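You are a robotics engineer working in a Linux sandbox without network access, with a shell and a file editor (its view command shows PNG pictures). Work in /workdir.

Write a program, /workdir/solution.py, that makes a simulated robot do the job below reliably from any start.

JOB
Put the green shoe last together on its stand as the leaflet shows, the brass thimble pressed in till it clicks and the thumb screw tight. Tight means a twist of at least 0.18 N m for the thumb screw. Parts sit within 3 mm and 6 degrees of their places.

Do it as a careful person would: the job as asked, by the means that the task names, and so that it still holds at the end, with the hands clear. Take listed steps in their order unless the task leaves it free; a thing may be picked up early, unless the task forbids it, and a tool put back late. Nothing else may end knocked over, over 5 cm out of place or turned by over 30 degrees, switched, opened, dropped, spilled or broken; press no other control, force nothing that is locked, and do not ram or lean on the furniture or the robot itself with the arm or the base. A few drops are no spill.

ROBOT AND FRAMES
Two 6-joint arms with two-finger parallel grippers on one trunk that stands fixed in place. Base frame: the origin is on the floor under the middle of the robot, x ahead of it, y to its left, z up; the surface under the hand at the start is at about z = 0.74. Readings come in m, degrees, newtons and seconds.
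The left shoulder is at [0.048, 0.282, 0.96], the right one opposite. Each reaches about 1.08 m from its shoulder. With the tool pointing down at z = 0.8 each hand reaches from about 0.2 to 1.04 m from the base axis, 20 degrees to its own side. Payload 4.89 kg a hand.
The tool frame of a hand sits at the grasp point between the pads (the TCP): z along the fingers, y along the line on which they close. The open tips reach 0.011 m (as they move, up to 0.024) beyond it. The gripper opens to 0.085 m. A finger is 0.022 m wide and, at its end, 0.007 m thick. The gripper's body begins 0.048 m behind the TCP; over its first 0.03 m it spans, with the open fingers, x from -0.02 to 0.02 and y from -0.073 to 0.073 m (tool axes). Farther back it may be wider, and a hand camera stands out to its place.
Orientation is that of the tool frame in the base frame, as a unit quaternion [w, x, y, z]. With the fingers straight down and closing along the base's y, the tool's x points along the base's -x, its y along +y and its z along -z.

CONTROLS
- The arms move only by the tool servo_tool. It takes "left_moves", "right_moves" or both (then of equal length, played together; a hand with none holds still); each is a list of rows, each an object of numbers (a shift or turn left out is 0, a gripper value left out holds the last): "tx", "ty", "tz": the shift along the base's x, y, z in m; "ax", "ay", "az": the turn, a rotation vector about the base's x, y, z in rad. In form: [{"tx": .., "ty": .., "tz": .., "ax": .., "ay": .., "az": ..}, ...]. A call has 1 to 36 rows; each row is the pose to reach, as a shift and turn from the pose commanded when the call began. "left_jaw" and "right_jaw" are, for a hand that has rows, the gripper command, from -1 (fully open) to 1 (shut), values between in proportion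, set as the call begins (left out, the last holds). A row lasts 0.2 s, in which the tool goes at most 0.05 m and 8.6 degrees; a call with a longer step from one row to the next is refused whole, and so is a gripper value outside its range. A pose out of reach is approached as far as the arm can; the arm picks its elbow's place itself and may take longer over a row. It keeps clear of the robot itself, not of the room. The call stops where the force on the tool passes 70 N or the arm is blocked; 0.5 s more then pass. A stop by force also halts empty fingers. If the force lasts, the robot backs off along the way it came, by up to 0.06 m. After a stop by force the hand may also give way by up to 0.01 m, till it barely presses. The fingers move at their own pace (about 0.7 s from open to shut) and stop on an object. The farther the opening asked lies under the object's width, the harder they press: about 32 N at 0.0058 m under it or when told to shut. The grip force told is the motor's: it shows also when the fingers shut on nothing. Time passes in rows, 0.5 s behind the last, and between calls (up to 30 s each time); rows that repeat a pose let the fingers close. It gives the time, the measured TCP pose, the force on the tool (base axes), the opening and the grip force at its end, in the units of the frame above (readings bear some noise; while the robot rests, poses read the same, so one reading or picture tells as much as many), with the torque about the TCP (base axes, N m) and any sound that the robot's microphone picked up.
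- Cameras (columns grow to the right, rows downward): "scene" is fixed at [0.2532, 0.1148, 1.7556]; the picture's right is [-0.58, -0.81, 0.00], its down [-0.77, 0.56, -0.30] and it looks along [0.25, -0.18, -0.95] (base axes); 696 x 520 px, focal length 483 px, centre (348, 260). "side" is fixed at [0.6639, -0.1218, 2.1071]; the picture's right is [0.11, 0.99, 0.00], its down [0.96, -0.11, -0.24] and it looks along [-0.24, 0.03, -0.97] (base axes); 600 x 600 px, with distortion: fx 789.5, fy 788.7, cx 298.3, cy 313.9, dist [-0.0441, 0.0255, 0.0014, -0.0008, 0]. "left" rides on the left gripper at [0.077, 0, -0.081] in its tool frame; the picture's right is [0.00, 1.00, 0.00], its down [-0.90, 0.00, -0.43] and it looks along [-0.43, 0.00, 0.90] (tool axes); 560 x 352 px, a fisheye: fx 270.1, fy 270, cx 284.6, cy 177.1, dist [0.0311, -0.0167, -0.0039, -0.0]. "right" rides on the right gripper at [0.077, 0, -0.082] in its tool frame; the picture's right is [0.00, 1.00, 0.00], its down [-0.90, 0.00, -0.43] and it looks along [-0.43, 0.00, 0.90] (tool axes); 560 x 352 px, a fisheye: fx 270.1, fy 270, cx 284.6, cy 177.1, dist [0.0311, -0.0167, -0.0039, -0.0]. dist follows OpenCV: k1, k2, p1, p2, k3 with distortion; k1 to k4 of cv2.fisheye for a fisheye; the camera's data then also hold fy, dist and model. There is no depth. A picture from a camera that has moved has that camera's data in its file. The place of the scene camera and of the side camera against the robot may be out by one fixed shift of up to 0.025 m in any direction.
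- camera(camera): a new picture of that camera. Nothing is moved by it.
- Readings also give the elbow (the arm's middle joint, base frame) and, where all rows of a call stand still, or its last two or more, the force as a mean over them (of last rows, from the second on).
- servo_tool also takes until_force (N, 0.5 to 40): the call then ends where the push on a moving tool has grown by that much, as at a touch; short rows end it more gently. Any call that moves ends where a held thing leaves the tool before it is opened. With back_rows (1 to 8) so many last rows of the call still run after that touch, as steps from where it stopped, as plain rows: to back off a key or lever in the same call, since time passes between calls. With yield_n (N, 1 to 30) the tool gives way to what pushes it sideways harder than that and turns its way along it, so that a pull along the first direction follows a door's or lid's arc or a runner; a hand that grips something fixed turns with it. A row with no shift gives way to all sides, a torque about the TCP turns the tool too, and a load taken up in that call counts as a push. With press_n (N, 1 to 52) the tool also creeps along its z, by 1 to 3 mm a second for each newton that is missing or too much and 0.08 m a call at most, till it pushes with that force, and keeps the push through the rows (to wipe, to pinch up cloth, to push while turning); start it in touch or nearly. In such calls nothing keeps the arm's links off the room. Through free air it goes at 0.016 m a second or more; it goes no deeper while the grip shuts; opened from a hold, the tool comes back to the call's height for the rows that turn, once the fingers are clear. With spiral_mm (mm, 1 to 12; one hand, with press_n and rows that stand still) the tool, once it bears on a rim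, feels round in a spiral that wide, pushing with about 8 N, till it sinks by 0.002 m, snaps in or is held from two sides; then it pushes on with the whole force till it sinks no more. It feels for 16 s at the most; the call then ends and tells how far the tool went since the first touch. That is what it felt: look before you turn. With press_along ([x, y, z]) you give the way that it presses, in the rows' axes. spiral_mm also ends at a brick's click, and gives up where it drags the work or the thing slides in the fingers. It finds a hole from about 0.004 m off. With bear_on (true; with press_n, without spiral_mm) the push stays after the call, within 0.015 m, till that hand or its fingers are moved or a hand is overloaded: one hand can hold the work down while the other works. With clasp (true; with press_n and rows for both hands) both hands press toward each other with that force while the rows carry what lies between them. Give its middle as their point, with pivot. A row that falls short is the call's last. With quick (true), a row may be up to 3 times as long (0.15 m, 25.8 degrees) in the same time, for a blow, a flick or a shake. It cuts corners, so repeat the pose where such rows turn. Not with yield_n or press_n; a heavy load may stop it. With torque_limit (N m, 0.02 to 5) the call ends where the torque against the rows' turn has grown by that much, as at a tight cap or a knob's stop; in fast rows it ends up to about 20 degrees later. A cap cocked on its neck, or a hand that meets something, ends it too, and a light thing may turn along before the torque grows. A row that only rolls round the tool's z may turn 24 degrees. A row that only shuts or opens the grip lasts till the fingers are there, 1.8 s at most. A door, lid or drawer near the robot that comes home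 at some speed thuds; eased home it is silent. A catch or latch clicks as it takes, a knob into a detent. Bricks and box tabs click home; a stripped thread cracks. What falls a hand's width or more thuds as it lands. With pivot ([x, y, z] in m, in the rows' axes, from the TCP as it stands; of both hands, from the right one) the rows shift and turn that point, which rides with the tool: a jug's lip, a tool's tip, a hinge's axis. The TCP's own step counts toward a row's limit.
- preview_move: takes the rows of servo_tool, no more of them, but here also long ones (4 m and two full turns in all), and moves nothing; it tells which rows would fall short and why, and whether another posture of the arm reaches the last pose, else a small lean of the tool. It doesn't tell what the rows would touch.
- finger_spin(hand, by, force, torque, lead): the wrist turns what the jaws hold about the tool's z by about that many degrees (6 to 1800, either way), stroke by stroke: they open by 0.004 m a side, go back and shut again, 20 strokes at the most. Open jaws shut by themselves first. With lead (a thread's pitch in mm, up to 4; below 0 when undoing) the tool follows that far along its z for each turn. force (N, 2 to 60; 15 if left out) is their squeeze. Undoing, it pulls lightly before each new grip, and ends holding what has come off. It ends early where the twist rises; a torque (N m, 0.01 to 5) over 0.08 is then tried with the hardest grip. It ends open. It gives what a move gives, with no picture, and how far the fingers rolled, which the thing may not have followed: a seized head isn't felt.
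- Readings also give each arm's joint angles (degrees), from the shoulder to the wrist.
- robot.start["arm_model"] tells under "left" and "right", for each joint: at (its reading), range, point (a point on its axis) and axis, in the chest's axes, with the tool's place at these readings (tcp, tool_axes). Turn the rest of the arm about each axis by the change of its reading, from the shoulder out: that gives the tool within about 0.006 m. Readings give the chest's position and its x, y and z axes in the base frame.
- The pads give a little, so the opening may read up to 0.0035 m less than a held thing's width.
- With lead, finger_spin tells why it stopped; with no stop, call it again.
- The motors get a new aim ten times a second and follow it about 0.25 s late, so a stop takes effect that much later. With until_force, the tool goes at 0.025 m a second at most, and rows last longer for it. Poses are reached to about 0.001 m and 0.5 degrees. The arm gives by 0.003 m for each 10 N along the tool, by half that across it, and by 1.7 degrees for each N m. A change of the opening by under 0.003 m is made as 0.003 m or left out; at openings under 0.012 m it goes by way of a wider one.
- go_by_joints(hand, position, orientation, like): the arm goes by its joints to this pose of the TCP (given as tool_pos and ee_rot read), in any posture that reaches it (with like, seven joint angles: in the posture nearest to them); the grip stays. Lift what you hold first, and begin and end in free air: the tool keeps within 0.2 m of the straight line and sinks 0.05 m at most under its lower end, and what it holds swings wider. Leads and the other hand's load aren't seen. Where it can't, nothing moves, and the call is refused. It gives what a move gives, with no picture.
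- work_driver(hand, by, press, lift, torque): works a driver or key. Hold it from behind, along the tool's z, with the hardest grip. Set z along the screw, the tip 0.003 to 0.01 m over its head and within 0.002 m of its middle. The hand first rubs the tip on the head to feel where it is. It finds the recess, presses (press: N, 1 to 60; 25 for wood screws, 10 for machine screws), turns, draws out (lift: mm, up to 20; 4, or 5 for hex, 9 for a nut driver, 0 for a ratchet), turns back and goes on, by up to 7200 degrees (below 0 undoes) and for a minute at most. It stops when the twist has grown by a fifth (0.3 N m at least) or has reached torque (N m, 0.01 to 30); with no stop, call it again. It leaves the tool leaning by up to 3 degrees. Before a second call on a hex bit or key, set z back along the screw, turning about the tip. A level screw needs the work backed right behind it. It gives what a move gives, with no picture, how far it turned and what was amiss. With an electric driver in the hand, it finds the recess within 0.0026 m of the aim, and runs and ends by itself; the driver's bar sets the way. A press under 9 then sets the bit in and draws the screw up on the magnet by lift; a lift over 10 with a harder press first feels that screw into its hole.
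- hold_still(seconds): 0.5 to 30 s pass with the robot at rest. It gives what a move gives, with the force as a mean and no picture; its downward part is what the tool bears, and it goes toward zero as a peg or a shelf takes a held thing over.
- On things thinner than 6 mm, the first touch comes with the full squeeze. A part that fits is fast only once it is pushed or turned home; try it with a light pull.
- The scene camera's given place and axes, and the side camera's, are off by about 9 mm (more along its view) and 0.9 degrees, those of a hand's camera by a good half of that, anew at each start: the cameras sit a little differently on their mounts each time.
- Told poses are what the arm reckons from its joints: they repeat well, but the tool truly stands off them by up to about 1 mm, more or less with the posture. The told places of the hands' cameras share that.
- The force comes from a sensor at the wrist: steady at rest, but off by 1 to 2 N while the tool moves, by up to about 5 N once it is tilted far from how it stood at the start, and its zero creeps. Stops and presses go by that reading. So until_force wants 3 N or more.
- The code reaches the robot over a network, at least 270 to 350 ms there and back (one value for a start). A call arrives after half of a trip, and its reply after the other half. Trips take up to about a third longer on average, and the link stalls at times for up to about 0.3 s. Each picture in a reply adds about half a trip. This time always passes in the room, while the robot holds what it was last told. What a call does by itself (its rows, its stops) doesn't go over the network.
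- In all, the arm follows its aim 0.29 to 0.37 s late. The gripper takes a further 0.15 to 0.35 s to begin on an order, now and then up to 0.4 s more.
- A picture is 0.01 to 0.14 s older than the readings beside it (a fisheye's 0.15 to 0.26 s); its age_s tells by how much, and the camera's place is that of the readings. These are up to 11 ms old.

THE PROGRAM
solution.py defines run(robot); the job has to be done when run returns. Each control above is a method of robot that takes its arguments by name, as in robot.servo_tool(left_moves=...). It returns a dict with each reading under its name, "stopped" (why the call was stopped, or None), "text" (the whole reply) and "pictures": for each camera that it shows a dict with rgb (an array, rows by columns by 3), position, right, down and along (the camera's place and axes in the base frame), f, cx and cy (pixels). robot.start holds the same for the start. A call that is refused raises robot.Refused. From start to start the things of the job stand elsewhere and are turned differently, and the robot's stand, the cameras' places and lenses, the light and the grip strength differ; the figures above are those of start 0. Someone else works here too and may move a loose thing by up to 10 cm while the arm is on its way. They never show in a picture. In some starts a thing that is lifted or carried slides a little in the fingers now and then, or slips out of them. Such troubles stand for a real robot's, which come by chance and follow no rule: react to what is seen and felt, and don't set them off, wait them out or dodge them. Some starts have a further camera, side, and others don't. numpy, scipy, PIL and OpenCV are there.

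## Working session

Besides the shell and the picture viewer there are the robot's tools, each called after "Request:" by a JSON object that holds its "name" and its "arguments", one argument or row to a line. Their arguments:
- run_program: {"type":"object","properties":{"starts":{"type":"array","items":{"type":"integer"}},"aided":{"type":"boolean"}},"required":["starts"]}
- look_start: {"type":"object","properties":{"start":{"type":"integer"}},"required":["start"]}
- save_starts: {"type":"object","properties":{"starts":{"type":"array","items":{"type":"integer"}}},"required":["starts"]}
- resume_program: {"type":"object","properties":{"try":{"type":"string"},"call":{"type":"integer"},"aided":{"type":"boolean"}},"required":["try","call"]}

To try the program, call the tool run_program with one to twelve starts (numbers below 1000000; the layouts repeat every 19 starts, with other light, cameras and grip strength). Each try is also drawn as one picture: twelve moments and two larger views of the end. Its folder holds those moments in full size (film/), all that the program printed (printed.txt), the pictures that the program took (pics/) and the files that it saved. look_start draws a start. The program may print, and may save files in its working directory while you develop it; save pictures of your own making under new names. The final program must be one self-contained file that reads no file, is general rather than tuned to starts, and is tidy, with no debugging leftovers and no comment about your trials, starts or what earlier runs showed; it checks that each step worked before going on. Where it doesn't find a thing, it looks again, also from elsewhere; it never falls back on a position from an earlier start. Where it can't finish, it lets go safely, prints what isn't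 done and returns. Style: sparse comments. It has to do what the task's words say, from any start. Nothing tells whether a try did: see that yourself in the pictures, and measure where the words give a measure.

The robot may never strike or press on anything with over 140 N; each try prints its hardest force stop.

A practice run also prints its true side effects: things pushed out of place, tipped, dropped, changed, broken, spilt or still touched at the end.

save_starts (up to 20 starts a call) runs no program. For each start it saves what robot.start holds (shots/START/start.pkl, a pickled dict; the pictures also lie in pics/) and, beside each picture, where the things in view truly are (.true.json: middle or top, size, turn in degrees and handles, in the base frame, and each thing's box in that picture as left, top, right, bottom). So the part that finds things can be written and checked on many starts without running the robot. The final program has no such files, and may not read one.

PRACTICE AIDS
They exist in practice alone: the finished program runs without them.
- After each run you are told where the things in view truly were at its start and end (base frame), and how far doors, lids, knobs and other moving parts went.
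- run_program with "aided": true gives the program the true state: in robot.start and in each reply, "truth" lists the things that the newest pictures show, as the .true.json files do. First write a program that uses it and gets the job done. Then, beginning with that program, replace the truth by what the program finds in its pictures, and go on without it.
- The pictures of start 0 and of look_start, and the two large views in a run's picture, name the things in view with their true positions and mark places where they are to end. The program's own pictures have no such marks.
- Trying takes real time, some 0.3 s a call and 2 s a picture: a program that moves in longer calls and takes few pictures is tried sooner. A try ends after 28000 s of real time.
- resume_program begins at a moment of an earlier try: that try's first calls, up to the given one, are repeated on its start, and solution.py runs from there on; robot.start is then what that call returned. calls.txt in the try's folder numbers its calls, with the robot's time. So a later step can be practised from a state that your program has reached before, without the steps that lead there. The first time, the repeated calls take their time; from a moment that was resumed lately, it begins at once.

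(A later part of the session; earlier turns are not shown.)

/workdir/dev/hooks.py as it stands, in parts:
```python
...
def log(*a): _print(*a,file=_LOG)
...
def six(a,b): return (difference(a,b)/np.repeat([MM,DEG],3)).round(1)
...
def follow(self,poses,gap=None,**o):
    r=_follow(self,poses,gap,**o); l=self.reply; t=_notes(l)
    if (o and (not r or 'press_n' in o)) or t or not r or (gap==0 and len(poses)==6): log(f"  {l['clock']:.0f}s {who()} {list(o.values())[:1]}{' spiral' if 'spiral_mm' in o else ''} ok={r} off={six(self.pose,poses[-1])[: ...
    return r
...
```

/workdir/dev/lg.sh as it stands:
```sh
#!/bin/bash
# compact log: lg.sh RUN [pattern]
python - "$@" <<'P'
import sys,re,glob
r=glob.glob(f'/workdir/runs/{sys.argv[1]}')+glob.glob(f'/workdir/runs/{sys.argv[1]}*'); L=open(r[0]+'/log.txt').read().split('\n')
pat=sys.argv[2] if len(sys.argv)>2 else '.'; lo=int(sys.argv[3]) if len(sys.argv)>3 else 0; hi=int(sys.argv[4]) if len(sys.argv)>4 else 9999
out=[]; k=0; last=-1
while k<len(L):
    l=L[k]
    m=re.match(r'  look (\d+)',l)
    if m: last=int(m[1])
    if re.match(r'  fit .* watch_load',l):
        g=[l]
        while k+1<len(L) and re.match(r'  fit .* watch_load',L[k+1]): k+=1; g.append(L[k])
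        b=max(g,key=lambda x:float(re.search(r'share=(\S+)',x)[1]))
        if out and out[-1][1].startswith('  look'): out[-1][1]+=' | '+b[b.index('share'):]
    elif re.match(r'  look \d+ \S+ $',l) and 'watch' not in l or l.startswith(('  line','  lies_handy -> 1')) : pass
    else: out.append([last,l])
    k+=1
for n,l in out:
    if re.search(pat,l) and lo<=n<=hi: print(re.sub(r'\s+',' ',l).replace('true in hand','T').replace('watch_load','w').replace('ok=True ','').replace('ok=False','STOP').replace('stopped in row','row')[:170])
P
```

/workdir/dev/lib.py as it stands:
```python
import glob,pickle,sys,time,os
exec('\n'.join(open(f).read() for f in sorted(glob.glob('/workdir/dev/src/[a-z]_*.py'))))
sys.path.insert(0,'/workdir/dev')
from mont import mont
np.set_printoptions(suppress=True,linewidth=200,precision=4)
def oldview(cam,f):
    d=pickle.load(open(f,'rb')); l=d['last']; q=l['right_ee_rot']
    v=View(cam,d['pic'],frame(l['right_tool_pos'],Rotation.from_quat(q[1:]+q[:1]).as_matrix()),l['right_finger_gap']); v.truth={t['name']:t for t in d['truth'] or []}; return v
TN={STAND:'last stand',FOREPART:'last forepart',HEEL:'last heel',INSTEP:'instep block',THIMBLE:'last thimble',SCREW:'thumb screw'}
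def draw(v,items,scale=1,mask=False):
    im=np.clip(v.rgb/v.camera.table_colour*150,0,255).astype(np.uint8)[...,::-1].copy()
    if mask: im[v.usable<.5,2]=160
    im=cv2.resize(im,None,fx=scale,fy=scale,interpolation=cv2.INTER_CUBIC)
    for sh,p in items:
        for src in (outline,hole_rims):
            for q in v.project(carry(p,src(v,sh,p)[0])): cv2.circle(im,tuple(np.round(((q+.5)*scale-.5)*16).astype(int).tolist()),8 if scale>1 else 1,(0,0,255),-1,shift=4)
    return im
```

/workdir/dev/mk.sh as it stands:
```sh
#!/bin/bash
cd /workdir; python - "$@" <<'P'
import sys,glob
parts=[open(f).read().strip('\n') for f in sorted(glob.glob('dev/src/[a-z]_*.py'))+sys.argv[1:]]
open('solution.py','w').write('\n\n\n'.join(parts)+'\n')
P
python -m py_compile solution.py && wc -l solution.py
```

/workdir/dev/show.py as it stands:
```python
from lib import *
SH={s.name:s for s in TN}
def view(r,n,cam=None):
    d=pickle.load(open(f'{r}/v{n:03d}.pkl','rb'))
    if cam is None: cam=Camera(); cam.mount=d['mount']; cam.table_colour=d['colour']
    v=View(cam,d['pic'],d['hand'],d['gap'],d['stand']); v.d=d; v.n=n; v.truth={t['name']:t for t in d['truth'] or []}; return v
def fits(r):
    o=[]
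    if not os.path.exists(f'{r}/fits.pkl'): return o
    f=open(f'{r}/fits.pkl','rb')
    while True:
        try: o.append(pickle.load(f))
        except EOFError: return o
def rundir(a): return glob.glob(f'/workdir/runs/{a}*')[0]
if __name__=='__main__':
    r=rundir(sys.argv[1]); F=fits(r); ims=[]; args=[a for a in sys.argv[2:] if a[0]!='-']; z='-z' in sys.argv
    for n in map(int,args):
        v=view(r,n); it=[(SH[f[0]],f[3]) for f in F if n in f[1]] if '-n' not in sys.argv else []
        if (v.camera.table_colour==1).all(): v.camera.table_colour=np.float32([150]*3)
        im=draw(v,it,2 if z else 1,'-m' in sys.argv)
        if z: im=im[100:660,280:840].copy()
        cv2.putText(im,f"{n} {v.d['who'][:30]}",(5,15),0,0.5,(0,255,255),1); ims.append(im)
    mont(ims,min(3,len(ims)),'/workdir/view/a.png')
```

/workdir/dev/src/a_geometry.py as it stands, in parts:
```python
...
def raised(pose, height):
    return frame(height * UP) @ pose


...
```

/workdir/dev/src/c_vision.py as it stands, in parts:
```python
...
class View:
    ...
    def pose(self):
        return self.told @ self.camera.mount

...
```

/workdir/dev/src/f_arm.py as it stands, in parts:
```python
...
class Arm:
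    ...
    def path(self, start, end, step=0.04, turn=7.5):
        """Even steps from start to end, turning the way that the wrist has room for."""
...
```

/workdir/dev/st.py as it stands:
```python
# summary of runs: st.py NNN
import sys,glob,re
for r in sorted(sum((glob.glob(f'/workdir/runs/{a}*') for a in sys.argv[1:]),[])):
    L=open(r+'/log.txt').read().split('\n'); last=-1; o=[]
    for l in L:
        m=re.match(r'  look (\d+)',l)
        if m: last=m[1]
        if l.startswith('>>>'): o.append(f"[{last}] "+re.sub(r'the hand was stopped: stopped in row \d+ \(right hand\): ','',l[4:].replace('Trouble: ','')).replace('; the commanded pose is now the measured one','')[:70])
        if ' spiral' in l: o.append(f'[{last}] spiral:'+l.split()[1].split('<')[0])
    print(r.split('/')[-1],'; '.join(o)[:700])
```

Request:
{"name": "run_program", "arguments": {
  "starts": [108,109,110,111,112,113,114,115,116,117,118,119]
}}

```text
start 108: the program ran to its end; ended at 847 s after 302 calls; force stops 0; side effects: none; picture: runs/039_start108/film.png
truly, at the start (base frame, m): last stand middle [0.552, -0.09, 0.757], turned 6.0 degrees; last forepart middle [0.403, -0.37, 0.762], turned 175.0 degrees; last heel middle [0.353, 0.114, 0.77], turned -135.0 degrees; instep block middle [0.502, 0.113, 0.753], turned -154.0 degrees; last thimble middle [0.424, -0.144, 0.749], turned -32.0 degrees; thumb screw middle [0.43, 0.019, 0.749], turned 55.0 degrees; leaflet middle [0.761, -0.019, 0.873], turned -91.0 degrees; side panel middle [0.507, 0.286, 0.757], turned -90.0 degrees; toe cap middle [0.582, 0.33, 0.757], turned -90.0 degrees; overlay board middle [0.495, 0.33, 0.748], turned -90.0 degrees; eyestay middle [0.45, 0.33, 0.757], turned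 0.0 degrees; side panel middle [0.507, 0.374, 0.757], turned 90.0 degrees; parts block middle [0.38, -0.04, 0.761], turned -90.0 degrees; eyestay middle [0.4, 0.33, 0.757], turned 0.0 degrees
truly, at the end (base frame, m): last stand middle [0.552, -0.09, 0.757], turned 6.0 degrees; last forepart middle [0.546, -0.051, 0.78], turned 6.0 degrees; last heel middle [0.558, -0.155, 0.788], turned 5.0 degrees; instep block middle [0.553, -0.092, 0.804], turned 5.0 degrees; last thimble middle [0.558, -0.158, 0.81], turned 91.0 degrees; thumb screw middle [0.556, -0.098, 0.809], turned 104.0 degrees; clamp button middle [0.33, 0.51, 0.746], turned -90.0 degrees; stitching pallet middle [0.49, 0.57, 0.752], turned -90.0 degrees; parts block middle [0.38, -0.04, 0.761], turned -90.0 degrees; side panel middle [0.507, 0.374, 0.757], turned 90.0 degrees; eyestay middle [0.4, 0.33, 0.757], turned 0.0 degrees; eyestay middle [0.45, 0.33, 0.757], turned 0.0 degrees; overlay board middle [0.495, 0.33, 0.748], turned -90.0 degrees; toe cap middle [0.582, 0.33, 0.757], turned -90.0 degrees; side panel middle [0.507, 0.286, 0.757], turned -90.0 degrees; mesh vamp middle [0.49, 0.82, 0.759], turned -90.0 degrees
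The last is put together.

start 109: the program ran to its end; ended at 910 s after 325 calls; force stops 0; side effects: none; picture: runs/039_start109/film.png
truly, at the start (base frame, m): last stand middle [0.527, -0.061, 0.757], turned 169.0 degrees; last forepart middle [0.462, -0.32, 0.762], turned -156.0 degrees; last heel middle [0.371, 0.119, 0.77], turned -69.0 degrees; instep block middle [0.515, 0.133, 0.753], turned 114.0 degrees; last thimble middle [0.321, -0.191, 0.749], turned 175.0 degrees; thumb screw middle [0.637, 0.148, 0.749], turned 53.0 degrees; side panel middle [0.507, 0.286, 0.757], turned -90.0 degrees; toe cap middle [0.582, 0.33, 0.757], turned -90.0 degrees; eyestay middle [0.45, 0.33, 0.757], turned 0.0 degrees; overlay board middle [0.495, 0.33, 0.748], turned -90.0 degrees; eyestay middle [0.4, 0.33, 0.757], turned 0.0 degrees; side panel middle [0.507, 0.374, 0.757], turned 90.0 degrees; parts block middle [0.38, -0.04, 0.761], turned -90.0 degrees; leaflet middle [0.736, -0.14, 0.873], turned -92.0 degrees
truly, at the end (base frame, m): last stand middle [0.527, -0.061, 0.757], turned 169.0 degrees; last forepart middle [0.522, -0.101, 0.78], turned 169.0 degrees; last heel middle [0.539, 0.002, 0.788], turned 170.0 degrees; instep block middle [0.527, -0.059, 0.804], turned 169.0 degrees; last thimble middle [0.54, 0.005, 0.81], turned 90.0 degrees; thumb screw middle [0.527, -0.053, 0.809], turned 117.0 degrees; clamp button middle [0.33, 0.51, 0.746], turned -90.0 degrees; stitching pallet middle [0.49, 0.57, 0.752], turned -90.0 degrees; parts block middle [0.38, -0.04, 0.761], turned -90.0 degrees; side panel middle [0.507, 0.374, 0.757], turned 90.0 degrees; eyestay middle [0.4, 0.33, 0.757], turned 0.0 degrees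; eyestay middle [0.45, 0.33, 0.757], turned 0.0 degrees; overlay board middle [0.495, 0.33, 0.748], turned -90.0 degrees; leaflet middle [0.736, -0.14, 0.873], turned -92.0 degrees; toe cap middle [0.582, 0.33, 0.757], turned -90.0 degrees; mesh vamp middle [0.49, 0.82, 0.759], turned -90.0 degrees
The last is put together.

start 110: the program ran to its end; ended at 1105 s after 424 calls; force stops 0; side effects: none; picture: runs/039_start110/film.png
truly, at the start (base frame, m): last stand middle [0.531, -0.057, 0.757], turned 9.0 degrees; last forepart middle [0.435, -0.296, 0.762], turned 140.0 degrees; last heel middle [0.421, 0.164, 0.77], turned -96.0 degrees; instep block middle [0.52, 0.17, 0.753], turned 168.0 degrees; last thimble middle [0.4, -0.152, 0.749], turned -45.0 degrees; thumb screw middle [0.35, 0.094, 0.749], turned -114.0 degrees; side panel middle [0.507, 0.286, 0.757], turned -90.0 degrees; toe cap middle [0.582, 0.33, 0.757], turned -90.0 degrees; leaflet middle [0.747, -0.076, 0.873], turned -84.0 degrees; eyestay middle [0.45, 0.33, 0.757], turned 0.0 degrees; overlay board middle [0.495, 0.33, 0.748], turned -90.0 degrees; side panel middle [0.507, 0.374, 0.757], turned 90.0 degrees; eyestay middle [0.4, 0.33, 0.757], turned 0.0 degrees; parts block middle [0.38, -0.04, 0.761], turned -90.0 degrees
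truly, at the end (base frame, m): last stand middle [0.531, -0.057, 0.757], turned 9.0 degrees; last forepart middle [0.524, -0.017, 0.78], turned 9.0 degrees; last heel middle [0.542, -0.121, 0.788], turned 10.0 degrees; instep block middle [0.534, -0.057, 0.804], turned 9.0 degrees; last thimble middle [0.543, -0.124, 0.81], turned 106.0 degrees; thumb screw middle [0.536, -0.064, 0.809], turned -172.0 degrees; clamp button middle [0.33, 0.51, 0.746], turned -90.0 degrees; stitching pallet middle [0.49, 0.57, 0.752], turned -90.0 degrees; parts block middle [0.38, -0.04, 0.761], turned -90.0 degrees; side panel middle [0.507, 0.374, 0.757], turned 90.0 degrees; eyestay middle [0.4, 0.33, 0.757], turned 0.0 degrees; eyestay middle [0.45, 0.33, 0.757], turned 0.0 degrees; overlay board middle [0.495, 0.33, 0.748], turned -90.0 degrees; toe cap middle [0.582, 0.33, 0.757], turned -90.0 degrees; mesh vamp middle [0.49, 0.82, 0.759], turned -90.0 degrees; side panel middle [0.507, 0.286, 0.757], turned -90.0 degrees
The last is put together.

start 111: the program ran to its end; ended at 790 s after 279 calls; force stops 0; side effects: none; picture: runs/039_start111/film.png
truly, at the start (base frame, m): last stand middle [0.45, -0.103, 0.757], turned -176.0 degrees; last forepart middle [0.465, -0.474, 0.762], turned -138.0 degrees; last heel middle [0.306, -0.01, 0.77], turned -62.0 degrees; instep block middle [0.578, 0.009, 0.753], turned 61.0 degrees; last thimble middle [0.412, 0.064, 0.749], turned 117.0 degrees; thumb screw middle [0.557, -0.155, 0.749], turned -168.0 degrees; leaflet middle [0.734, -0.19, 0.873], turned -90.0 degrees; toe cap middle [0.532, 0.18, 0.757], turned -90.0 degrees; side panel middle [0.457, 0.136, 0.757], turned -90.0 degrees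; side panel middle [0.457, 0.224, 0.757], turned 90.0 degrees; overlay board middle [0.445, 0.18, 0.748], turned -90.0 degrees; eyestay middle [0.4, 0.18, 0.757], turned 0.0 degrees; eyestay middle [0.35, 0.18, 0.757], turned 0.0 degrees; parts block middle [0.33, -0.19, 0.761], turned -90.0 degrees; leaflet middle [0.734, 0.42, 0.873], turned -90.0 degrees; stitching pallet middle [0.44, 0.42, 0.752], turned -90.0 degrees
truly, at the end (base frame, m): last stand middle [0.45, -0.103, 0.757], turned -176.0 degrees; last forepart middle [0.455, -0.143, 0.78], turned -176.0 degrees; last heel middle [0.445, -0.04, 0.788], turned -176.0 degrees; instep block middle [0.449, -0.102, 0.804], turned -176.0 degrees; last thimble middle [0.445, -0.036, 0.81], turned 88.0 degrees; thumb screw middle [0.447, -0.096, 0.809], turned 124.0 degrees; parts block middle [0.33, -0.19, 0.761], turned -90.0 degrees; mesh vamp middle [0.44, 0.67, 0.759], turned -90.0 degrees; vamp rest middle [0.435, 0.67, 0.748], turned -90.0 degrees; stitching pallet middle [0.44, 0.42, 0.752], turned -90.0 degrees; clamp button middle [0.28, 0.36, 0.746], turned -90.0 degrees; leaflet middle [0.734, -0.19, 0.873], turned -90.0 degrees; leaflet middle [0.734, 0.42, 0.873], turned -90.0 degrees; side panel middle [0.457, 0.224, 0.757], turned 90.0 degrees
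The last is put together.

start 112: the program ran to its end; ended at 1524 s after 645 calls; force stops 0; side effects: none; picture: runs/039_start112/film.png
truly, at the start (base frame, m): last stand middle [0.525, -0.09, 0.757], turned -180.0 degrees; last forepart middle [0.447, -0.338, 0.762], turned -65.0 degrees; last heel middle [0.361, 0.043, 0.77], turned -67.0 degrees; instep block middle [0.561, 0.096, 0.753], turned -93.0 degrees; last thimble middle [0.302, -0.177, 0.749], turned 84.0 degrees; thumb screw middle [0.64, -0.008, 0.749], turned 3.0 degrees; side panel middle [0.507, 0.236, 0.757], turned -90.0 degrees; toe cap middle [0.582, 0.28, 0.757], turned -90.0 degrees; leaflet middle [0.784, -0.09, 0.873], turned -90.0 degrees; eyestay middle [0.45, 0.28, 0.757], turned 0.0 degrees; overlay board middle [0.495, 0.28, 0.748], turned -90.0 degrees; parts block middle [0.38, -0.09, 0.761], turned -90.0 degrees; side panel middle [0.507, 0.324, 0.757], turned 90.0 degrees; eyestay middle [0.4, 0.28, 0.757], turned 0.0 degrees
truly, at the end (base frame, m): last stand middle [0.525, -0.09, 0.757], turned 180.0 degrees; last forepart middle [0.527, -0.13, 0.78], turned 179.0 degrees; last heel middle [0.525, -0.025, 0.788], turned -179.0 degrees; instep block middle [0.524, -0.087, 0.804], turned -180.0 degrees; last thimble middle [0.525, -0.022, 0.81], turned 115.0 degrees; thumb screw middle [0.523, -0.082, 0.809], turned -82.0 degrees; parts block middle [0.378, -0.09, 0.761], turned -88.0 degrees; stitching pallet middle [0.49, 0.52, 0.752], turned -90.0 degrees; clamp button middle [0.33, 0.46, 0.746], turned -90.0 degrees; mesh vamp middle [0.49, 0.77, 0.759], turned -90.0 degrees; side panel middle [0.507, 0.324, 0.757], turned 90.0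 degrees; vamp rest middle [0.485, 0.77, 0.748], turned -90.0 degrees; eyestay middle [0.4, 0.28, 0.757], turned 0.0 degrees; eyestay middle [0.45, 0.28, 0.757], turned 0.0 degrees; overlay board middle [0.495, 0.28, 0.748], turned -90.0 degrees; toe cap middle [0.582, 0.28, 0.757], turned -90.0 degrees
The last is put together.

start 113: the program ran to its end; ended at 764 s after 277 calls; force stops 0; side effects: none; picture: runs/039_start113/film.png
truly, at the start (base frame, m): last stand middle [0.562, -0.129, 0.757], turned 171.0 degrees; last forepart middle [0.379, -0.335, 0.762], turned -118.0 degrees; last heel middle [0.372, 0.025, 0.77], turned 65.0 degrees; instep block middle [0.485, 0.063, 0.753], turned -60.0 degrees; last thimble middle [0.504, 0.134, 0.749], turned 82.0 degrees; thumb screw middle [0.559, -0.493, 0.749], turned -72.0 degrees; toe cap middle [0.582, 0.23, 0.757], turned -90.0 degrees; side panel middle [0.507, 0.274, 0.757], turned 90.0 degrees; side panel middle [0.507, 0.186, 0.757], turned -90.0 degrees; overlay board middle [0.495, 0.23, 0.748], turned -90.0 degrees; eyestay middle [0.45, 0.23, 0.757], turned 0.0 degrees; leaflet middle [0.775, -0.13, 0.873], turned -91.0 degrees; leaflet middle [0.784, 0.47, 0.873], turned -90.0 degrees; eyestay middle [0.4, 0.23, 0.757], turned 0.0 degrees; stitching pallet middle [0.49, 0.47, 0.752], turned -90.0 degrees; parts block middle [0.38, -0.14, 0.761], turned -90.0 degrees
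truly, at the end (base frame, m): last stand middle [0.562, -0.129, 0.757], turned 171.0 degrees; last forepart middle [0.558, -0.169, 0.78], turned 172.0 degrees; last heel middle [0.572, -0.066, 0.788], turned 171.0 degrees; instep block middle [0.56, -0.127, 0.804], turned 172.0 degrees; last thimble middle [0.573, -0.063, 0.81], turned 91.0 degrees; thumb screw middle [0.56, -0.121, 0.809], turned 134.0 degrees; parts block middle [0.38, -0.14, 0.761], turned -90.0 degrees; stitching pallet middle [0.49, 0.47, 0.752], turned -90.0 degrees; clamp button middle [0.33, 0.41, 0.746], turned -90.0 degrees; mesh vamp middle [0.49, 0.72, 0.759], turned -90.0 degrees; vamp rest middle [0.485, 0.72, 0.748], turned -90.0 degrees; side panel middle [0.507, 0.274, 0.757], turned 90.0 degrees; eyestay middle [0.4, 0.23, 0.757], turned 0.0 degrees; leaflet middle [0.775, -0.13, 0.873], turned -91.0 degrees; eyestay middle [0.45, 0.23, 0.757], turned 0.0 degrees
The last is put together.

start 114: the program ran to its end; ended at 784 s after 275 calls; force stops 0; side effects: none; picture: runs/039_start114/film.png
truly, at the start (base frame, m): last stand middle [0.543, -0.075, 0.757], turned 170.0 degrees; last forepart middle [0.394, -0.321, 0.762], turned 54.0 degrees; last heel middle [0.381, 0.085, 0.77], turned 62.0 degrees; instep block middle [0.343, 0.189, 0.753], turned -136.0 degrees; last thimble middle [0.33, -0.127, 0.749], turned -171.0 degrees; thumb screw middle [0.482, 0.125, 0.749], turned -180.0 degrees; side panel middle [0.507, 0.286, 0.757], turned -90.0 degrees; toe cap middle [0.582, 0.33, 0.757], turned -90.0 degrees; overlay board middle [0.495, 0.33, 0.748], turned -90.0 degrees; eyestay middle [0.45, 0.33, 0.757], turned 0.0 degrees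; side panel middle [0.507, 0.374, 0.757], turned 90.0 degrees; eyestay middle [0.4, 0.33, 0.757], turned 0.0 degrees; leaflet middle [0.763, -0.047, 0.873], turned -93.0 degrees; parts block middle [0.38, -0.04, 0.761], turned -90.0 degrees
truly, at the end (base frame, m): last stand middle [0.543, -0.075, 0.757], turned 170.0 degrees; last forepart middle [0.538, -0.115, 0.78], turned 170.0 degrees; last heel middle [0.555, -0.012, 0.788], turned 170.0 degrees; instep block middle [0.542, -0.074, 0.804], turned 170.0 degrees; last thimble middle [0.556, -0.009, 0.81], turned 90.0 degrees; thumb screw middle [0.542, -0.067, 0.809], turned 145.0 degrees; clamp button middle [0.33, 0.51, 0.746], turned -90.0 degrees; stitching pallet middle [0.49, 0.57, 0.752], turned -90.0 degrees; parts block middle [0.38, -0.04, 0.761], turned -90.0 degrees; side panel middle [0.507, 0.374, 0.757], turned 90.0 degrees; eyestay middle [0.4, 0.33, 0.757], turned 0.0 degrees; eyestay middle [0.45, 0.33, 0.757], turned 0.0 degrees; overlay board middle [0.495, 0.33, 0.748], turned -90.0 degrees; toe cap middle [0.582, 0.33, 0.757], turned -90.0 degrees; mesh vamp middle [0.49, 0.82, 0.759], turned -90.0 degrees; side panel middle [0.507, 0.286, 0.757], turned -90.0 degrees
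The last is put together.

start 115: the program ran to its end; ended at 1414 s after 593 calls; force stops 0; side effects: none; picture: runs/039_start115/film.png
truly, at the start (base frame, m): last stand middle [0.475, -0.09, 0.757], turned -180.0 degrees; last forepart middle [0.386, -0.363, 0.762], turned 38.0 degrees; last heel middle [0.291, 0.109, 0.77], turned 10.0 degrees; instep block middle [0.5, 0.122, 0.753], turned -55.0 degrees; last thimble middle [0.383, 0.07, 0.749], turned -151.0 degrees; thumb screw middle [0.26, -0.055, 0.749], turned 148.0 degrees; toe cap middle [0.532, 0.28, 0.757], turned -90.0 degrees; leaflet middle [0.663, -0.12, 0.873], turned -91.0 degrees; side panel middle [0.457, 0.324, 0.757], turned 90.0 degrees; side panel middle [0.457, 0.236, 0.757], turned -90.0 degrees; overlay board middle [0.445, 0.28, 0.748], turned -90.0 degrees; leaflet middle [0.734, 0.52, 0.873], turned -90.0 degrees; eyestay middle [0.4, 0.28, 0.757], turned 0.0 degrees; eyestay middle [0.35, 0.28, 0.757], turned 0.0 degrees; stitching pallet middle [0.44, 0.52, 0.752], turned -90.0 degrees; parts block middle [0.33, -0.09, 0.761], turned -90.0 degrees
truly, at the end (base frame, m): last stand middle [0.475, -0.09, 0.757], turned 180.0 degrees; last forepart middle [0.477, -0.13, 0.78], turned 180.0 degrees; last heel middle [0.474, -0.026, 0.788], turned -180.0 degrees; instep block middle [0.473, -0.088, 0.804], turned -179.0 degrees; last thimble middle [0.475, -0.023, 0.81], turned -39.0 degrees; thumb screw middle [0.473, -0.082, 0.809], turned 7.0 degrees; stitching pallet middle [0.44, 0.52, 0.752], turned -90.0 degrees; parts block middle [0.33, -0.09, 0.761], turned -90.0 degrees; clamp button middle [0.28, 0.46, 0.746], turned -90.0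 degrees; leaflet middle [0.663, -0.12, 0.873], turned -91.0 degrees; mesh vamp middle [0.44, 0.77, 0.759], turned -90.0 degrees; side panel middle [0.457, 0.324, 0.757], turned 90.0 degrees; vamp rest middle [0.435, 0.77, 0.748], turned -90.0 degrees; leaflet middle [0.734, 0.52, 0.873], turned -90.0 degrees; eyestay middle [0.4, 0.28, 0.757], turned 0.0 degrees; eyestay middle [0.35, 0.28, 0.757], turned 0.0 degrees
The last is put together.

start 116: the program ran to its end; ended at 900 s after 334 calls; force stops 0; side effects: none; picture: runs/039_start116/film.png
truly, at the start (base frame, m): last stand middle [0.469, -0.046, 0.757], turned -177.0 degrees; last forepart middle [0.403, -0.276, 0.762], turned -101.0 degrees; last heel middle [0.31, 0.095, 0.77], turned -112.0 degrees; instep block middle [0.486, 0.153, 0.753], turned -18.0 degrees; last thimble middle [0.239, -0.019, 0.749], turned 157.0 degrees; thumb screw middle [0.294, -0.182, 0.749], turned -98.0 degrees; toe cap middle [0.532, 0.33, 0.757], turned -90.0 degrees; side panel middle [0.457, 0.286, 0.757], turned -90.0 degrees; side panel middle [0.457, 0.374, 0.757], turned 90.0 degrees; overlay board middle [0.445, 0.33, 0.748], turned -90.0 degrees; eyestay middle [0.4, 0.33, 0.757], turned 0.0 degrees; eyestay middle [0.35, 0.33, 0.757], turned 0.0 degrees; leaflet middle [0.734, -0.04, 0.873], turned -90.0 degrees; parts block middle [0.33, -0.04, 0.761], turned -90.0 degrees; leaflet middle [0.734, 0.57, 0.873], turned -90.0 degrees; stitching pallet middle [0.44, 0.57, 0.752], turned -90.0 degrees
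truly, at the end (base frame, m): last stand middle [0.469, -0.046, 0.757], turned -177.0 degrees; last forepart middle [0.472, -0.087, 0.78], turned -177.0 degrees; last heel middle [0.466, 0.017, 0.788], turned -178.0 degrees; instep block middle [0.467, -0.045, 0.804], turned -177.0 degrees; last thimble middle [0.466, 0.02, 0.81], turned 91.0 degrees; thumb screw middle [0.465, -0.039, 0.809], turned 125.0 degrees; stitching pallet middle [0.44, 0.57, 0.752], turned -90.0 degrees; clamp button middle [0.28, 0.51, 0.746], turned -90.0 degrees; side panel middle [0.457, 0.374, 0.757], turned 90.0 degrees; parts block middle [0.33, -0.04, 0.761], turned -90.0 degrees; eyestay middle [0.4, 0.33, 0.757], turned 0.0 degrees; eyestay middle [0.35, 0.33, 0.757], turned 0.0 degrees; overlay board middle [0.445, 0.33, 0.748], turned -90.0 degrees; toe cap middle [0.532, 0.33, 0.757], turned -90.0 degrees; leaflet middle [0.734, 0.57, 0.873], turned -90.0 degrees; side panel middle [0.457, 0.286, 0.757], turned -90.0 degrees
The last is put together.

start 117: the program ran to its end; ended at 1256 s after 513 calls; force stops 0; side effects: none; picture: runs/039_start117/film.png
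truly, at the start (base frame, m): last stand middle [0.565, -0.12, 0.757], turned -179.0 degrees; last forepart middle [0.632, -0.389, 0.762], turned 65.0 degrees; last heel middle [0.436, -0.008, 0.77], turned -32.0 degrees; instep block middle [0.666, 0.087, 0.753], turned -115.0 degrees; last thimble middle [0.475, -0.084, 0.749], turned -17.0 degrees; thumb screw middle [0.677, 0.006, 0.749], turned -18.0 degrees; side panel middle [0.557, 0.186, 0.757], turned -90.0 degrees; eyestay middle [0.5, 0.23, 0.757], turned 0.0 degrees; overlay board middle [0.545, 0.23, 0.748], turned -90.0 degrees; eyestay middle [0.45, 0.23, 0.757], turned 0.0 degrees; toe cap middle [0.632, 0.23, 0.757], turned -90.0 degrees; side panel middle [0.557, 0.274, 0.757], turned 90.0 degrees; clamp button middle [0.38, 0.41, 0.746], turned -90.0 degrees; leaflet middle [0.834, -0.14, 0.873], turned -90.0 degrees; stitching pallet middle [0.54, 0.47, 0.752], turned -90.0 degrees; parts block middle [0.43, -0.14, 0.761], turned -90.0 degrees
truly, at the end (base frame, m): last stand middle [0.565, -0.12, 0.757], turned -179.0 degrees; last forepart middle [0.567, -0.16, 0.78], turned -179.0 degrees; last heel middle [0.563, -0.056, 0.788], turned -179.0 degrees; instep block middle [0.562, -0.118, 0.804], turned -177.0 degrees; last thimble middle [0.563, -0.053, 0.81], turned -158.0 degrees; thumb screw middle [0.562, -0.113, 0.809], turned 132.0 degrees; parts block middle [0.429, -0.14, 0.761], turned -90.0 degrees; clamp button middle [0.38, 0.41, 0.746], turned -90.0 degrees; stitching pallet middle [0.54, 0.47, 0.752], turned -90.0 degrees; mesh vamp middle [0.54, 0.72, 0.759], turned -90.0 degrees; vamp rest middle [0.535, 0.72, 0.748], turned -90.0 degrees; side panel middle [0.557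, 0.274, 0.757], turned 90.0 degrees; eyestay middle [0.45, 0.23, 0.757], turned 0.0 degrees
The last is put together.

start 118: the program ran to its end; ended at 1491 s after 591 calls; force stops 0; side effects: none; picture: runs/039_start118/film.png
truly, at the start (base frame, m): last stand middle [0.501, -0.04, 0.757], turned 179.0 degrees; last forepart middle [0.467, -0.363, 0.762], turned 99.0 degrees; last heel middle [0.382, 0.1, 0.77], turned -13.0 degrees; instep block middle [0.598, 0.178, 0.753], turned 163.0 degrees; last thimble middle [0.629, 0.022, 0.749], turned -22.0 degrees; thumb screw middle [0.294, 0.115, 0.749], turned -146.0 degrees; toe cap middle [0.582, 0.33, 0.757], turned -90.0 degrees; side panel middle [0.507, 0.286, 0.757], turned -90.0 degrees; side panel middle [0.507, 0.374, 0.757], turned 90.0 degrees; overlay board middle [0.495, 0.33, 0.748], turned -90.0 degrees; leaflet middle [0.784, 0.57, 0.873], turned -90.0 degrees; leaflet middle [0.784, -0.04, 0.873], turned -90.0 degrees; eyestay middle [0.45, 0.33, 0.757], turned 0.0 degrees; parts block middle [0.38, -0.04, 0.761], turned -90.0 degrees; eyestay middle [0.4, 0.33, 0.757], turned 0.0 degrees; stitching pallet middle [0.49, 0.57, 0.752], turned -90.0 degrees
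truly, at the end (base frame, m): last stand middle [0.501, -0.04, 0.757], turned 179.0 degrees; last forepart middle [0.503, -0.08, 0.78], turned 179.0 degrees; last heel middle [0.503, 0.024, 0.788], turned 179.0 degrees; instep block middle [0.501, -0.039, 0.804], turned 178.0 degrees; last thimble middle [0.504, 0.027, 0.81], turned 83.0 degrees; thumb screw middle [0.499, -0.032, 0.809], turned -20.0 degrees; clamp button middle [0.33, 0.51, 0.746], turned -90.0 degrees; stitching pallet middle [0.49, 0.57, 0.752], turned -90.0 degrees; parts block middle [0.379, -0.04, 0.761], turned -89.0 degrees; side panel middle [0.507, 0.374, 0.757], turned 90.0 degrees; eyestay middle [0.4, 0.33, 0.757], turned 0.0 degrees; eyestay middle [0.45, 0.33, 0.757], turned 0.0 degrees; overlay board middle [0.495, 0.33, 0.748], turned -90.0 degrees; toe cap middle [0.582, 0.33, 0.757], turned -90.0 degrees; mesh vamp middle [0.49, 0.82, 0.759], turned -90.0 degrees; side panel middle [0.507, 0.286, 0.757], turned -90.0 degrees
The last is put together.

start 119: the program ran to its end; ended at 788 s after 290 calls; force stops 0; side effects: none; picture: runs/039_start119/film.png
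truly, at the start (base frame, m): last stand middle [0.563, -0.067, 0.757], turned -166.0 degrees; last forepart middle [0.508, -0.307, 0.762], turned 33.0 degrees; last heel middle [0.37, 0.127, 0.77], turned -147.0 degrees; instep block middle [0.366, -0.143, 0.753], turned 171.0 degrees; last thimble middle [0.476, 0.113, 0.749], turned -112.0 degrees; thumb screw middle [0.32, 0.014, 0.749], turned -167.0 degrees; leaflet middle [0.774, -0.042, 0.873], turned -89.0 degrees; toe cap middle [0.582, 0.33, 0.757], turned -90.0 degrees; side panel middle [0.507, 0.286, 0.757], turned -90.0 degrees; side panel middle [0.507, 0.374, 0.757], turned 90.0 degrees; overlay board middle [0.495, 0.33, 0.748], turned -90.0 degrees; eyestay middle [0.45, 0.33, 0.757], turned 0.0 degrees; parts block middle [0.38, -0.04, 0.761], turned -90.0 degrees; eyestay middle [0.4, 0.33, 0.757], turned 0.0 degrees; leaflet middle [0.784, 0.57, 0.873], turned -90.0 degrees; stitching pallet middle [0.49, 0.57, 0.752], turned -90.0 degrees
truly, at the end (base frame, m): last stand middle [0.563, -0.067, 0.757], turned -166.0 degrees; last forepart middle [0.576, -0.106, 0.78], turned -166.0 degrees; last heel middle [0.548, -0.005, 0.788], turned -165.0 degrees; instep block middle [0.562, -0.066, 0.804], turned -166.0 degrees; last thimble middle [0.547, -0.002, 0.81], turned -53.0 degrees; thumb screw middle [0.559, -0.06, 0.809], turned 118.0 degrees; clamp button middle [0.33, 0.51, 0.746], turned -90.0 degrees; stitching pallet middle [0.49, 0.57, 0.752], turned -90.0 degrees; parts block middle [0.38, -0.04, 0.761], turned -90.0 degrees; side panel middle [0.507, 0.374, 0.757], turned 90.0 degrees; eyestay middle [0.4, 0.33, 0.757], turned 0.0 degrees; eyestay middle [0.45, 0.33, 0.757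], turned 0.0 degrees; overlay board middle [0.495, 0.33, 0.748], turned -90.0 degrees; toe cap middle [0.582, 0.33, 0.757], turned -90.0 degrees; mesh vamp middle [0.49, 0.82, 0.759], turned -90.0 degrees; side panel middle [0.507, 0.286, 0.757], turned -90.0 degrees
The last is put together.
```

```bash
cd /workdir/dev && python st.py 039; grep -l leant ../runs/03[3-9]*/log.txt
```

```text
039_start108 [30] spiral:lower_home; [38] spiral:lower_home; [62] The last is put together.
039_start109 [33] something is in the way to the instep block; [69] The last is put together.
039_start110 [30] spiral:lower_home; [35] the held thing left the tool; [54] spiral:lower_home; [65] the thimble slipped out of the fingers; [89] the held thing left the tool; [105] The last is put together.
039_start111 [37] spiral:lower_home; [59] The last is put together.
039_start112 [30] spiral:lower_home; [36] the held thing left the tool; [36] something is in the way to the instep block; [36] something is in the way to the instep block; [36] something is in the way to the instep block; [107] spiral:lower_home; [129] the hand can't reach its aim; [145] the held thing left the tool; [162] The last is put together.
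039_start113 [60] The last is put together.
039_start114 [58] The last is put together.
039_start115 [29] the held thing left the tool; [46] the held thing left the tool; [64] spiral:lower_home; [69] the held thing left the tool; [98] the hand can't reach its aim; [113] the held thing left the tool; [140] the held thing left the tool; [157] The last is put together.
039_start116 [50] the held thing left the tool; [75] The last is put together.
039_start117 [19] something is in the way to the forepart; [42] the held thing left the tool; [58] the held thing left the tool; [74] the held thing left the tool; [102] the held thing left the tool; [131] spiral:set_pin; [131] The last is put together.
039_start118 [35] the held thing left the tool; [60] spiral:lower_home; [82] the held thing left the tool; [99] the held thing left the tool; [115] the held thing left the tool; [132] The last is put together.
039_start119 [47] the fingers missed the thimble; [67] The last is put together.
```

```bash
cd /workdir/dev && ./lg.sh 039_start112 'ok=False|identify|grasps|lane|>>>|crowding|locate' 36 146 | cut -c1-150; echo; ./lg.sh 039_start115 'ok=False|identify|grasps|lane|>>>|crowding|locate' 69 113 | cut -c1-150
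```

```text
 228s convey<fit_part [] STOP off=[-13.9 18.3 -1.8] z=0.8575 F=[1.0, 0.3, 0.1] gap=0.0259 row 16 (right hand): the held thing left the tool; the comma
>>> Trouble: the hand was stopped: row 16 (right hand): the held thing left the tool; the commanded pose is now the measured one
 identify instep block sure=0.83 middle [419.7 6.9 754.2] tilt 177 views [46, 47, 48, 49, 50]
 crowding 0.0 yaw -38
 lane from [420. 7.] to [392. 60.] yaw 55 room 0.077 hands 653 0.2s
 grasps instep block n=189 0.1s [(202, -38, 45, 49), (209, -38, 45, 49), (210, -38, 45, 49), (213, -38, 45, 52)]
 310s close_on<reach_for [6] STOP off=[ 15.2 -11.4 19.1] z=0.7958 F=[-2.0, -1.6, 0.5] gap=0.0612 
>>> Trouble: something is in the way to the instep block
 identify instep block sure=0.86 middle [419.6 6.9 754.1] tilt 177 views [59, 60, 61, 62, 63]
 crowding 0.0 yaw -37
 lane from [420. 7.] to [392. 60.] yaw 55 room 0.074 hands 653 0.2s
 grasps instep block n=189 0.1s [(204, -37, 45, 49), (210, -37, 45, 49), (212, -37, 45, 49), (215, -37, 45, 52)]
 386s close_on<reach_for [6] STOP off=[ 4.8 -3.1 10.2] z=0.7881 F=[-1.2, -0.8, 0.3] gap=0.0605 
>>> Trouble: something is in the way to the instep block
 identify instep block sure=0.81 middle [419.6 7. 754.3] tilt 177 views [73, 74, 75, 76, 77]
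 crowding 0.0 yaw -37
 lane from [420. 7.] to [392. 60.] yaw 55 room 0.076 hands 653 0.2s
 grasps instep block n=189 0.1s [(203, -37, 45, 49), (210, -37, 45, 49), (212, -37, 45, 49), (216, -37, 45, 51)]
 468s close_on<reach_for [6] STOP off=[ 2.5 -2.6 6.8] z=0.7772 F=[-0.2, -1.7, -0.4] gap=0.0643 
>>> Trouble: something is in the way to the instep block
 identify instep block sure=0.85 middle [419.4 7. 754.3] tilt 177 views [86, 87, 88, 89, 90]
 crowding 0.0 yaw -38
 lane from [419. 7.] to [392. 60.] yaw 55 room 0.074 hands 653 0.2s
 grasps instep block n=189 0.1s [(200, -38, 45, 49), (210, -38, 45, 49), (212, -38, 45, 49), (219, 142, 30, 48)]
 566s put_down<lay_out [4] STOP off=[ 0.2 -0. 2.5] z=0.7952 F=[-0.4, -2.0, 2.9] gap=0.048 
 locate instep block sure=0.36 at [392.2 84.9 740. ] yaw 86.5 moved 17
 identify instep block sure=0.94 middle [396.5 70.2 754.1] tilt 177 views [92, 93, 94, 95, 96]
 crowding 0.0 yaw 80
 lane from [397. 70.] to [ 412. -320.] yaw 125 room 0.110 hands 719 0.2s
 grasps instep block n=189 0.1s [(90, 80, 45, 51), (93, 80, 45, 51), (96, 80, 45, 51), (97, 80, 45, 49)]
 639s put_down<lay_out [4] STOP off=[0.1 0.9 1.2] z=0.7681 F=[0.0, -1.6, 1.9] gap=0.0487 
 locate instep block sure=0.17 at [ 399.3 -303.3 740. ] yaw 129.8 moved 9
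 identify instep block sure=0.94 middle [ 395.1 -294.3 769.7] tilt 90 views [98, 99, 100, 101, 102]
 crowding 0.0 yaw -81
 lane from [ 395. -294.] to [ 412. -340.] yaw 125 room 0.129 hands 713 0.2s
 grasps instep block n=126 0.1s [(23, 99, 30, 44), (25, 99, 45, 45), (25, 99, 30, 44), (26, 99, 45, 44)]
 locate instep block sure=0.93 at [ 394.7 -315.4 740. ] yaw 14.3 moved 0
 crowding 0.0 yaw -76
 745s lower_home<g [6] STOP off=[0.2 0.6 9.6] z=0.8209 F=[0.9, 0.0, 1.3] gap=0.0456 
 748s lower_home<g [10] spiral STOP off=[ 0.1 -0.4 -5.6] z=0.8153 F=[1.3, 0.7, 1.3] gap=0.0451 the right tool went since the first touch: [0.0001, -0.
 locate thimble sure=0.81 at [ 302.4 -176.9 740. ] yaw -6.3 moved 2
 crowding 14.0 yaw -6
 lane from [ 302. -177.] to [ 372. -220.] yaw -55 room 0.068 hands 742 0.2s
 grasps thimble n=630 0.4s [(-2, -6, 0, 20), (-1, 154, 0, 22), (-1, -26, 0, 22), (1, -6, 0, 20)]
 820s put_down<lay_out [4] STOP off=[-0.1 -0.2 2.9] z=0.7679 F=[0.8, -0.8, -0.2] gap=0.0204 
 locate thimble sure=0.75 at [ 370.5 -221.2 740. ] yaw -61.7 moved 2
 crowding 0.0 yaw -62
 876s head_height<g [4] STOP off=[-0. 0.2 4.4] z=0.8518 F=[0.5, -0.1, 2.0] gap=0.0 
 locate thumb screw sure=0.60 at [639.4 -8.5 740. ] yaw -146.8 moved 1
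 locate thumb screw sure=0.61 at [639.7 -8.2 740. ] yaw -147.1 moved 0
 crowding 164.7 yaw -147
 lane from [640. -8.] to [392. 60.] yaw 55 room 0.073 hands 653 0.2s
 grasps thumb screw n=567 0.4s [(-5, 53, 0, 28), (-2, 53, 0, 28), (1, 53, 0, 28), (2, 53, 0, 28)]
>>> Trouble: the hand can't reach its aim
 identify thumb screw sure=0.75 middle [399.1 58.5 754.6] tilt 88 views [139, 140, 141, 142, 143]
 crowding 0.0 yaw 76
 lane from [399. 58.] to [392. 60.] yaw 55 room 0.077 hands 653 0.2s
 grasps thumb screw n=630 0.4s [(-3, 76, 0, 26), (0, 76, 15, 26), (0, 96, 0, 28), (0, -84, 0, 28)]
 1062s put_down<lay_out [4] STOP off=[-0.1 -0.2 4.3] z=0.7686 F=[0.6, 0.4, 0.9] gap=0.0252 
 locate thumb screw sure=0.40 at [391.4 59.6 740. ] yaw 60.2 moved 1
 crowding 0.0 yaw 60
 1095s convey<set_pin [] STOP off=[-63.9 98.1 -20.2] z=0.8723 F=[-0.5, -0.8, -0.1] gap=0.0 row 8 (right hand): the held thing left the tool; the comma
>>> Trouble: the hand was stopped: row 8 (right hand): the held thing left the tool; the commanded pose is now the measured one
 identify thumb screw sure=0.93 middle [402. 104. 765.] tilt 180 views [154, 155, 156, 157, 158]
 crowding 175.4 yaw 0
 lane from [402. 104.] to [392. 60.] yaw 55 room 0.074 hands 653 0.2s
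 grasps thumb screw n=756 0.4s [(67, 0, 45, 12), (67, -180, 45, 12), (70, 0, 45, 8), (70, -180, 45, 8)]
 1188s put_down<lay_out [4] STOP off=[0.3 0.1 1.1] z=0.7813 F=[0.4, 0.6, 0.3] gap=0.0055 

 466s take_part<fetch [] STOP off=[0.2 0.5 0.2] z=0.7939 F=[-0.3, 0.5, 0.3] gap=0.0344 row 4 (right hand): the held thing left the tool; the commanded
>>> Trouble: the hand was stopped: row 4 (right hand): the held thing left the tool; the commanded pose is now the measured one
 identify instep block sure=0.97 middle [503.6 116.9 754.4] tilt 0 views [79, 80, 81, 82, 83]
 locate instep block sure=0.91 at [504. 117.3 740. ] yaw -37.2 moved 1
 crowding 0.0 yaw 53
 574s lower_home<g [6] STOP off=[0.1 0.6 4.6] z=0.8166 F=[-0.2, 0.1, 0.9] gap=0.0448 
 locate thimble sure=0.80 at [447.1 72.7 740. ] yaw 30.1 moved 2
 crowding 0.0 yaw 30
>>> Trouble: the hand can't reach its aim
 identify thimble sure=0.97 middle [448.3 76.6 750.2] tilt 83 views [107, 108, 109, 110, 111]
 locate thimble sure=0.81 at [449.1 76.7 740. ] yaw 28.1 moved 1
 crowding 0.0 yaw 28
 740s convey<set_pin [] STOP off=[ -5.2 93.6 -14.8] z=0.8609 F=[-0.7, 0.7, 0.7] gap=0.0 row 5 (right hand): the held thing left the tool; the commande
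>>> Trouble: the hand was stopped: row 5 (right hand): the held thing left the tool; the commanded pose is now the measured one
 identify thimble sure=0.93 middle [438.5 88.1 750. ] tilt 82 views [123, 124, 125, 126, 127]
```

```bash
cd /workdir/dev && grep -n -B6 "can't reach" ../runs/039_start112/log.txt ../runs/039_start115/log.txt | cut -d/ -f3- | cut -c1-330; python show.py 039_start112 46 48 50 -z
```

```text
039_start112/log.txt-163-  look 129 look_closely<close_look 
039_start112/log.txt-164-  locate thumb screw sure=0.61 at [639.7  -8.2 740. ] yaw -147.1 moved 0
039_start112/log.txt-165-  crowding 164.7 yaw -147
039_start112/log.txt-166-  lane from [640.  -8.] to [392.  60.] yaw 55 room 0.073 hands 653 0.2s
039_start112/log.txt-167-  grasps thumb screw n=567 0.4s [(-5, 53, 0, 28), (-2, 53, 0, 28), (1, 53, 0, 28), (2, 53, 0, 28)]
039_start112/log.txt-168-  956s close_on<reach_for [] ok=True off=[0.  0.  0.1] z=0.7680 F=[0.5, -0.2, 0.4] gap=0.0269 
039_start112/log.txt:169:>>> Trouble: the hand can't reach its aim
--
039_start115/log.txt-119-  search thimble [(0.7, [446.0, 72.0])]
039_start115/log.txt-120-  look 97 look_closely<close_look 
039_start115/log.txt-121-  look 98 look_closely<close_look 
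039_start115/log.txt-122-  locate thimble sure=0.80 at [447.1  72.7 740. ] yaw 30.1 moved 2
039_start115/log.txt-123-  crowding 0.0 yaw 30
039_start115/log.txt-124-  636s close_on<take_pin [] ok=True off=[-0.8 -0.4  0. ] z=0.7668 F=[-0.4, 0.9, 0.8] gap=0.0208 
039_start115/log.txt:125:>>> Trouble: the hand can't reach its aim
```

View /workdir/view/a.png

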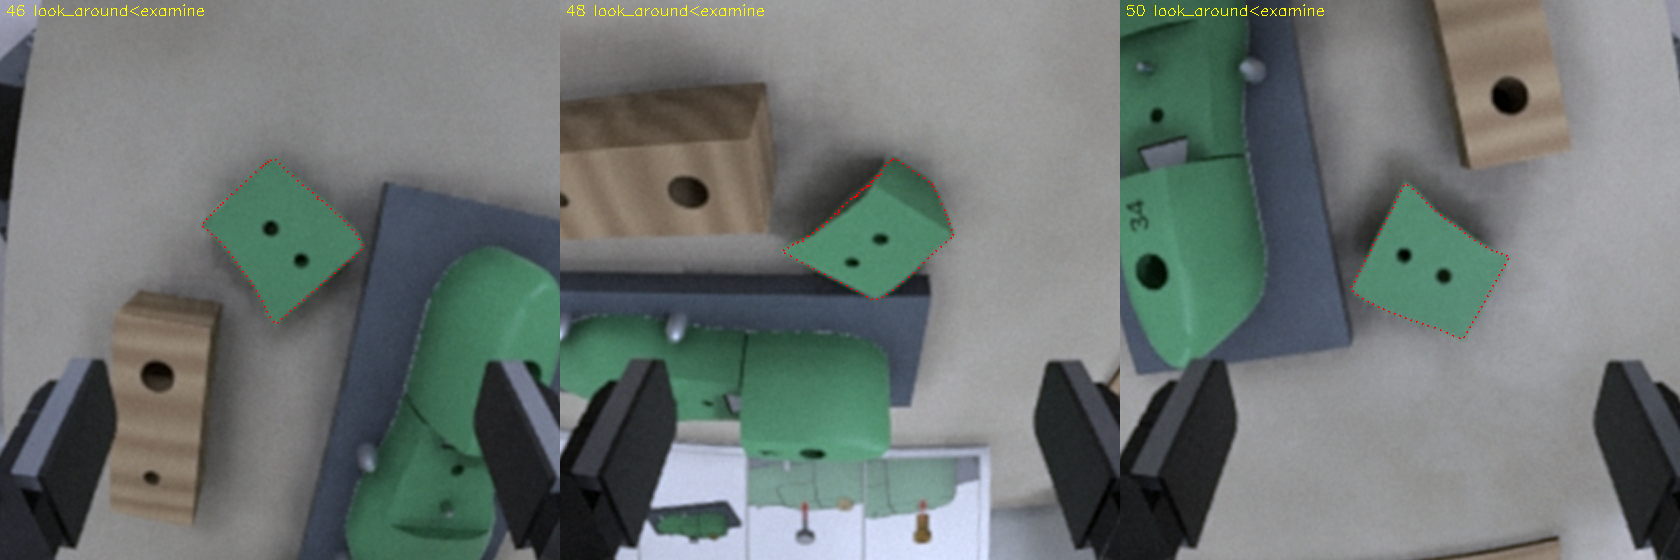

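```bash
cd /workdir/dev && awk '$2>630 && $2<665' ../runs/039_start115/calls.txt | tr '\n' ';'; echo; sed -n 125,130p ../runs/039_start115/log.txt | cut -c1-200; awk '$2>950 && $2<990' ../runs/039_start112/calls.txt | tr '\n' ';'; echo;  sed -n 169,173p ../runs/039_start112/log.txt | cut -c1-200; ls ../runs/039_start115 | grep -v '^v'
```

```text
311 631.5 s servo_tool;312 633.9 s servo_tool;313 636.4 s servo_tool;314 638.5 s servo_tool;315 640.0 s servo_tool;316 643.3 s servo_tool;317 645.8 s servo_tool;318 650.4 s servo_tool;319 652.9 s servo_tool;320 653.2 s camera;321 656.1 s servo_tool;322 656.4 s camera;323 659.2 s servo_tool;324 659.5 s camera;325 662.2 s servo_tool;326 662.5 s camera;
>>> Trouble: the hand can't reach its aim
  fit stand inspect<work share=0.98 change=[-0.1 -0.1 -2.6  0.  -0.  -0. ] on stand=[-0.1 -0.1 -2.6  0.  -0.  -0. ]
  fit forepart inspect<work share=0.88 change=[-0.  -0.2  0.1  0.   0.   0.1] on stand=[ 0.2 -1.8  0.9  0.3 -0.4 -0.8]
  fit heel inspect<work share=0.91 change=[-0.1  0.   0.2 -0.1 -0.   0.1] on stand=[ 0.2 -3.2  1.  -0.9 -0.2  1.2]
  fit instep block inspect<work share=1.00 change=[-0.1 -0.   0.2  0.   0.  -0. ] on stand=[ 0.1 -1.   0.4  0.   0.  -0.5]
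  stray_points thimble near [466.  83. 786.] [[452.0, 80.0, 750.0], [424.0, -32.0, 846.0]]
463 952.9 s servo_tool;464 955.6 s servo_tool;465 957.7 s servo_tool;466 964.1 s servo_tool;467 966.6 s servo_tool;468 968.1 s servo_tool;469 971.4 s servo_tool;470 973.9 s servo_tool;471 979.0 s servo_tool;472 981.2 s servo_tool;473 981.5 s camera;474 984.0 s servo_tool;475 984.3 s camera;476 987.0 s servo_tool;477 987.2 s camera;478 989.9 s servo_tool;
>>> Trouble: the hand can't reach its aim
  fit stand inspect<work share=1.00 change=[ 0.1 -0.  -2.9 -0.   0.   0. ] on stand=[ 0.1 -0.  -2.9 -0.   0.   0. ]
  fit forepart inspect<work share=0.88 change=[ 0.1 -0.  -0.2 -0.1 -0.  -0.1] on stand=[-0.1 -2.2  1.4 -0.  -0.6  1.2]
  fit heel inspect<work share=0.92 change=[ 0.1  0.1  0.1  0.   0.1 -0. ] on stand=[ 2.7 -4.   1.1 -0.5 -0.3  1.4]
  fit instep block inspect<work share=1.00 change=[ 0.2 -0.1 -0.3  0.   0.   0. ] on stand=[ 0.7 -1.2  0.3  0.   0.   1.5]
calls.txt
film
film.png
fits.pkl
log.txt
pics
printed.txt
solution.py
```

```bash
cd /workdir/dev && cat > r15.py <<'EOF'
def run(robot):
    a=Arm(robot,'right'); t=raised(a.pose,0.015); log(a.pose[:3,3]*1e3,a.gap)
    for k in range(3):
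        a.follow(a.path(a.pose,t,0.005)+[t]*2); log(six(a.pose,t),a.gap,[l for l in a.reply['text'].split('\n') if not l.startswith(('left','chest'))])
EOF
sed -i 's/^def _notes.*/&/' hooks.py; ./mk.sh dev/hooks.py dev/r15.py
```

```text
1721 solution.py
```

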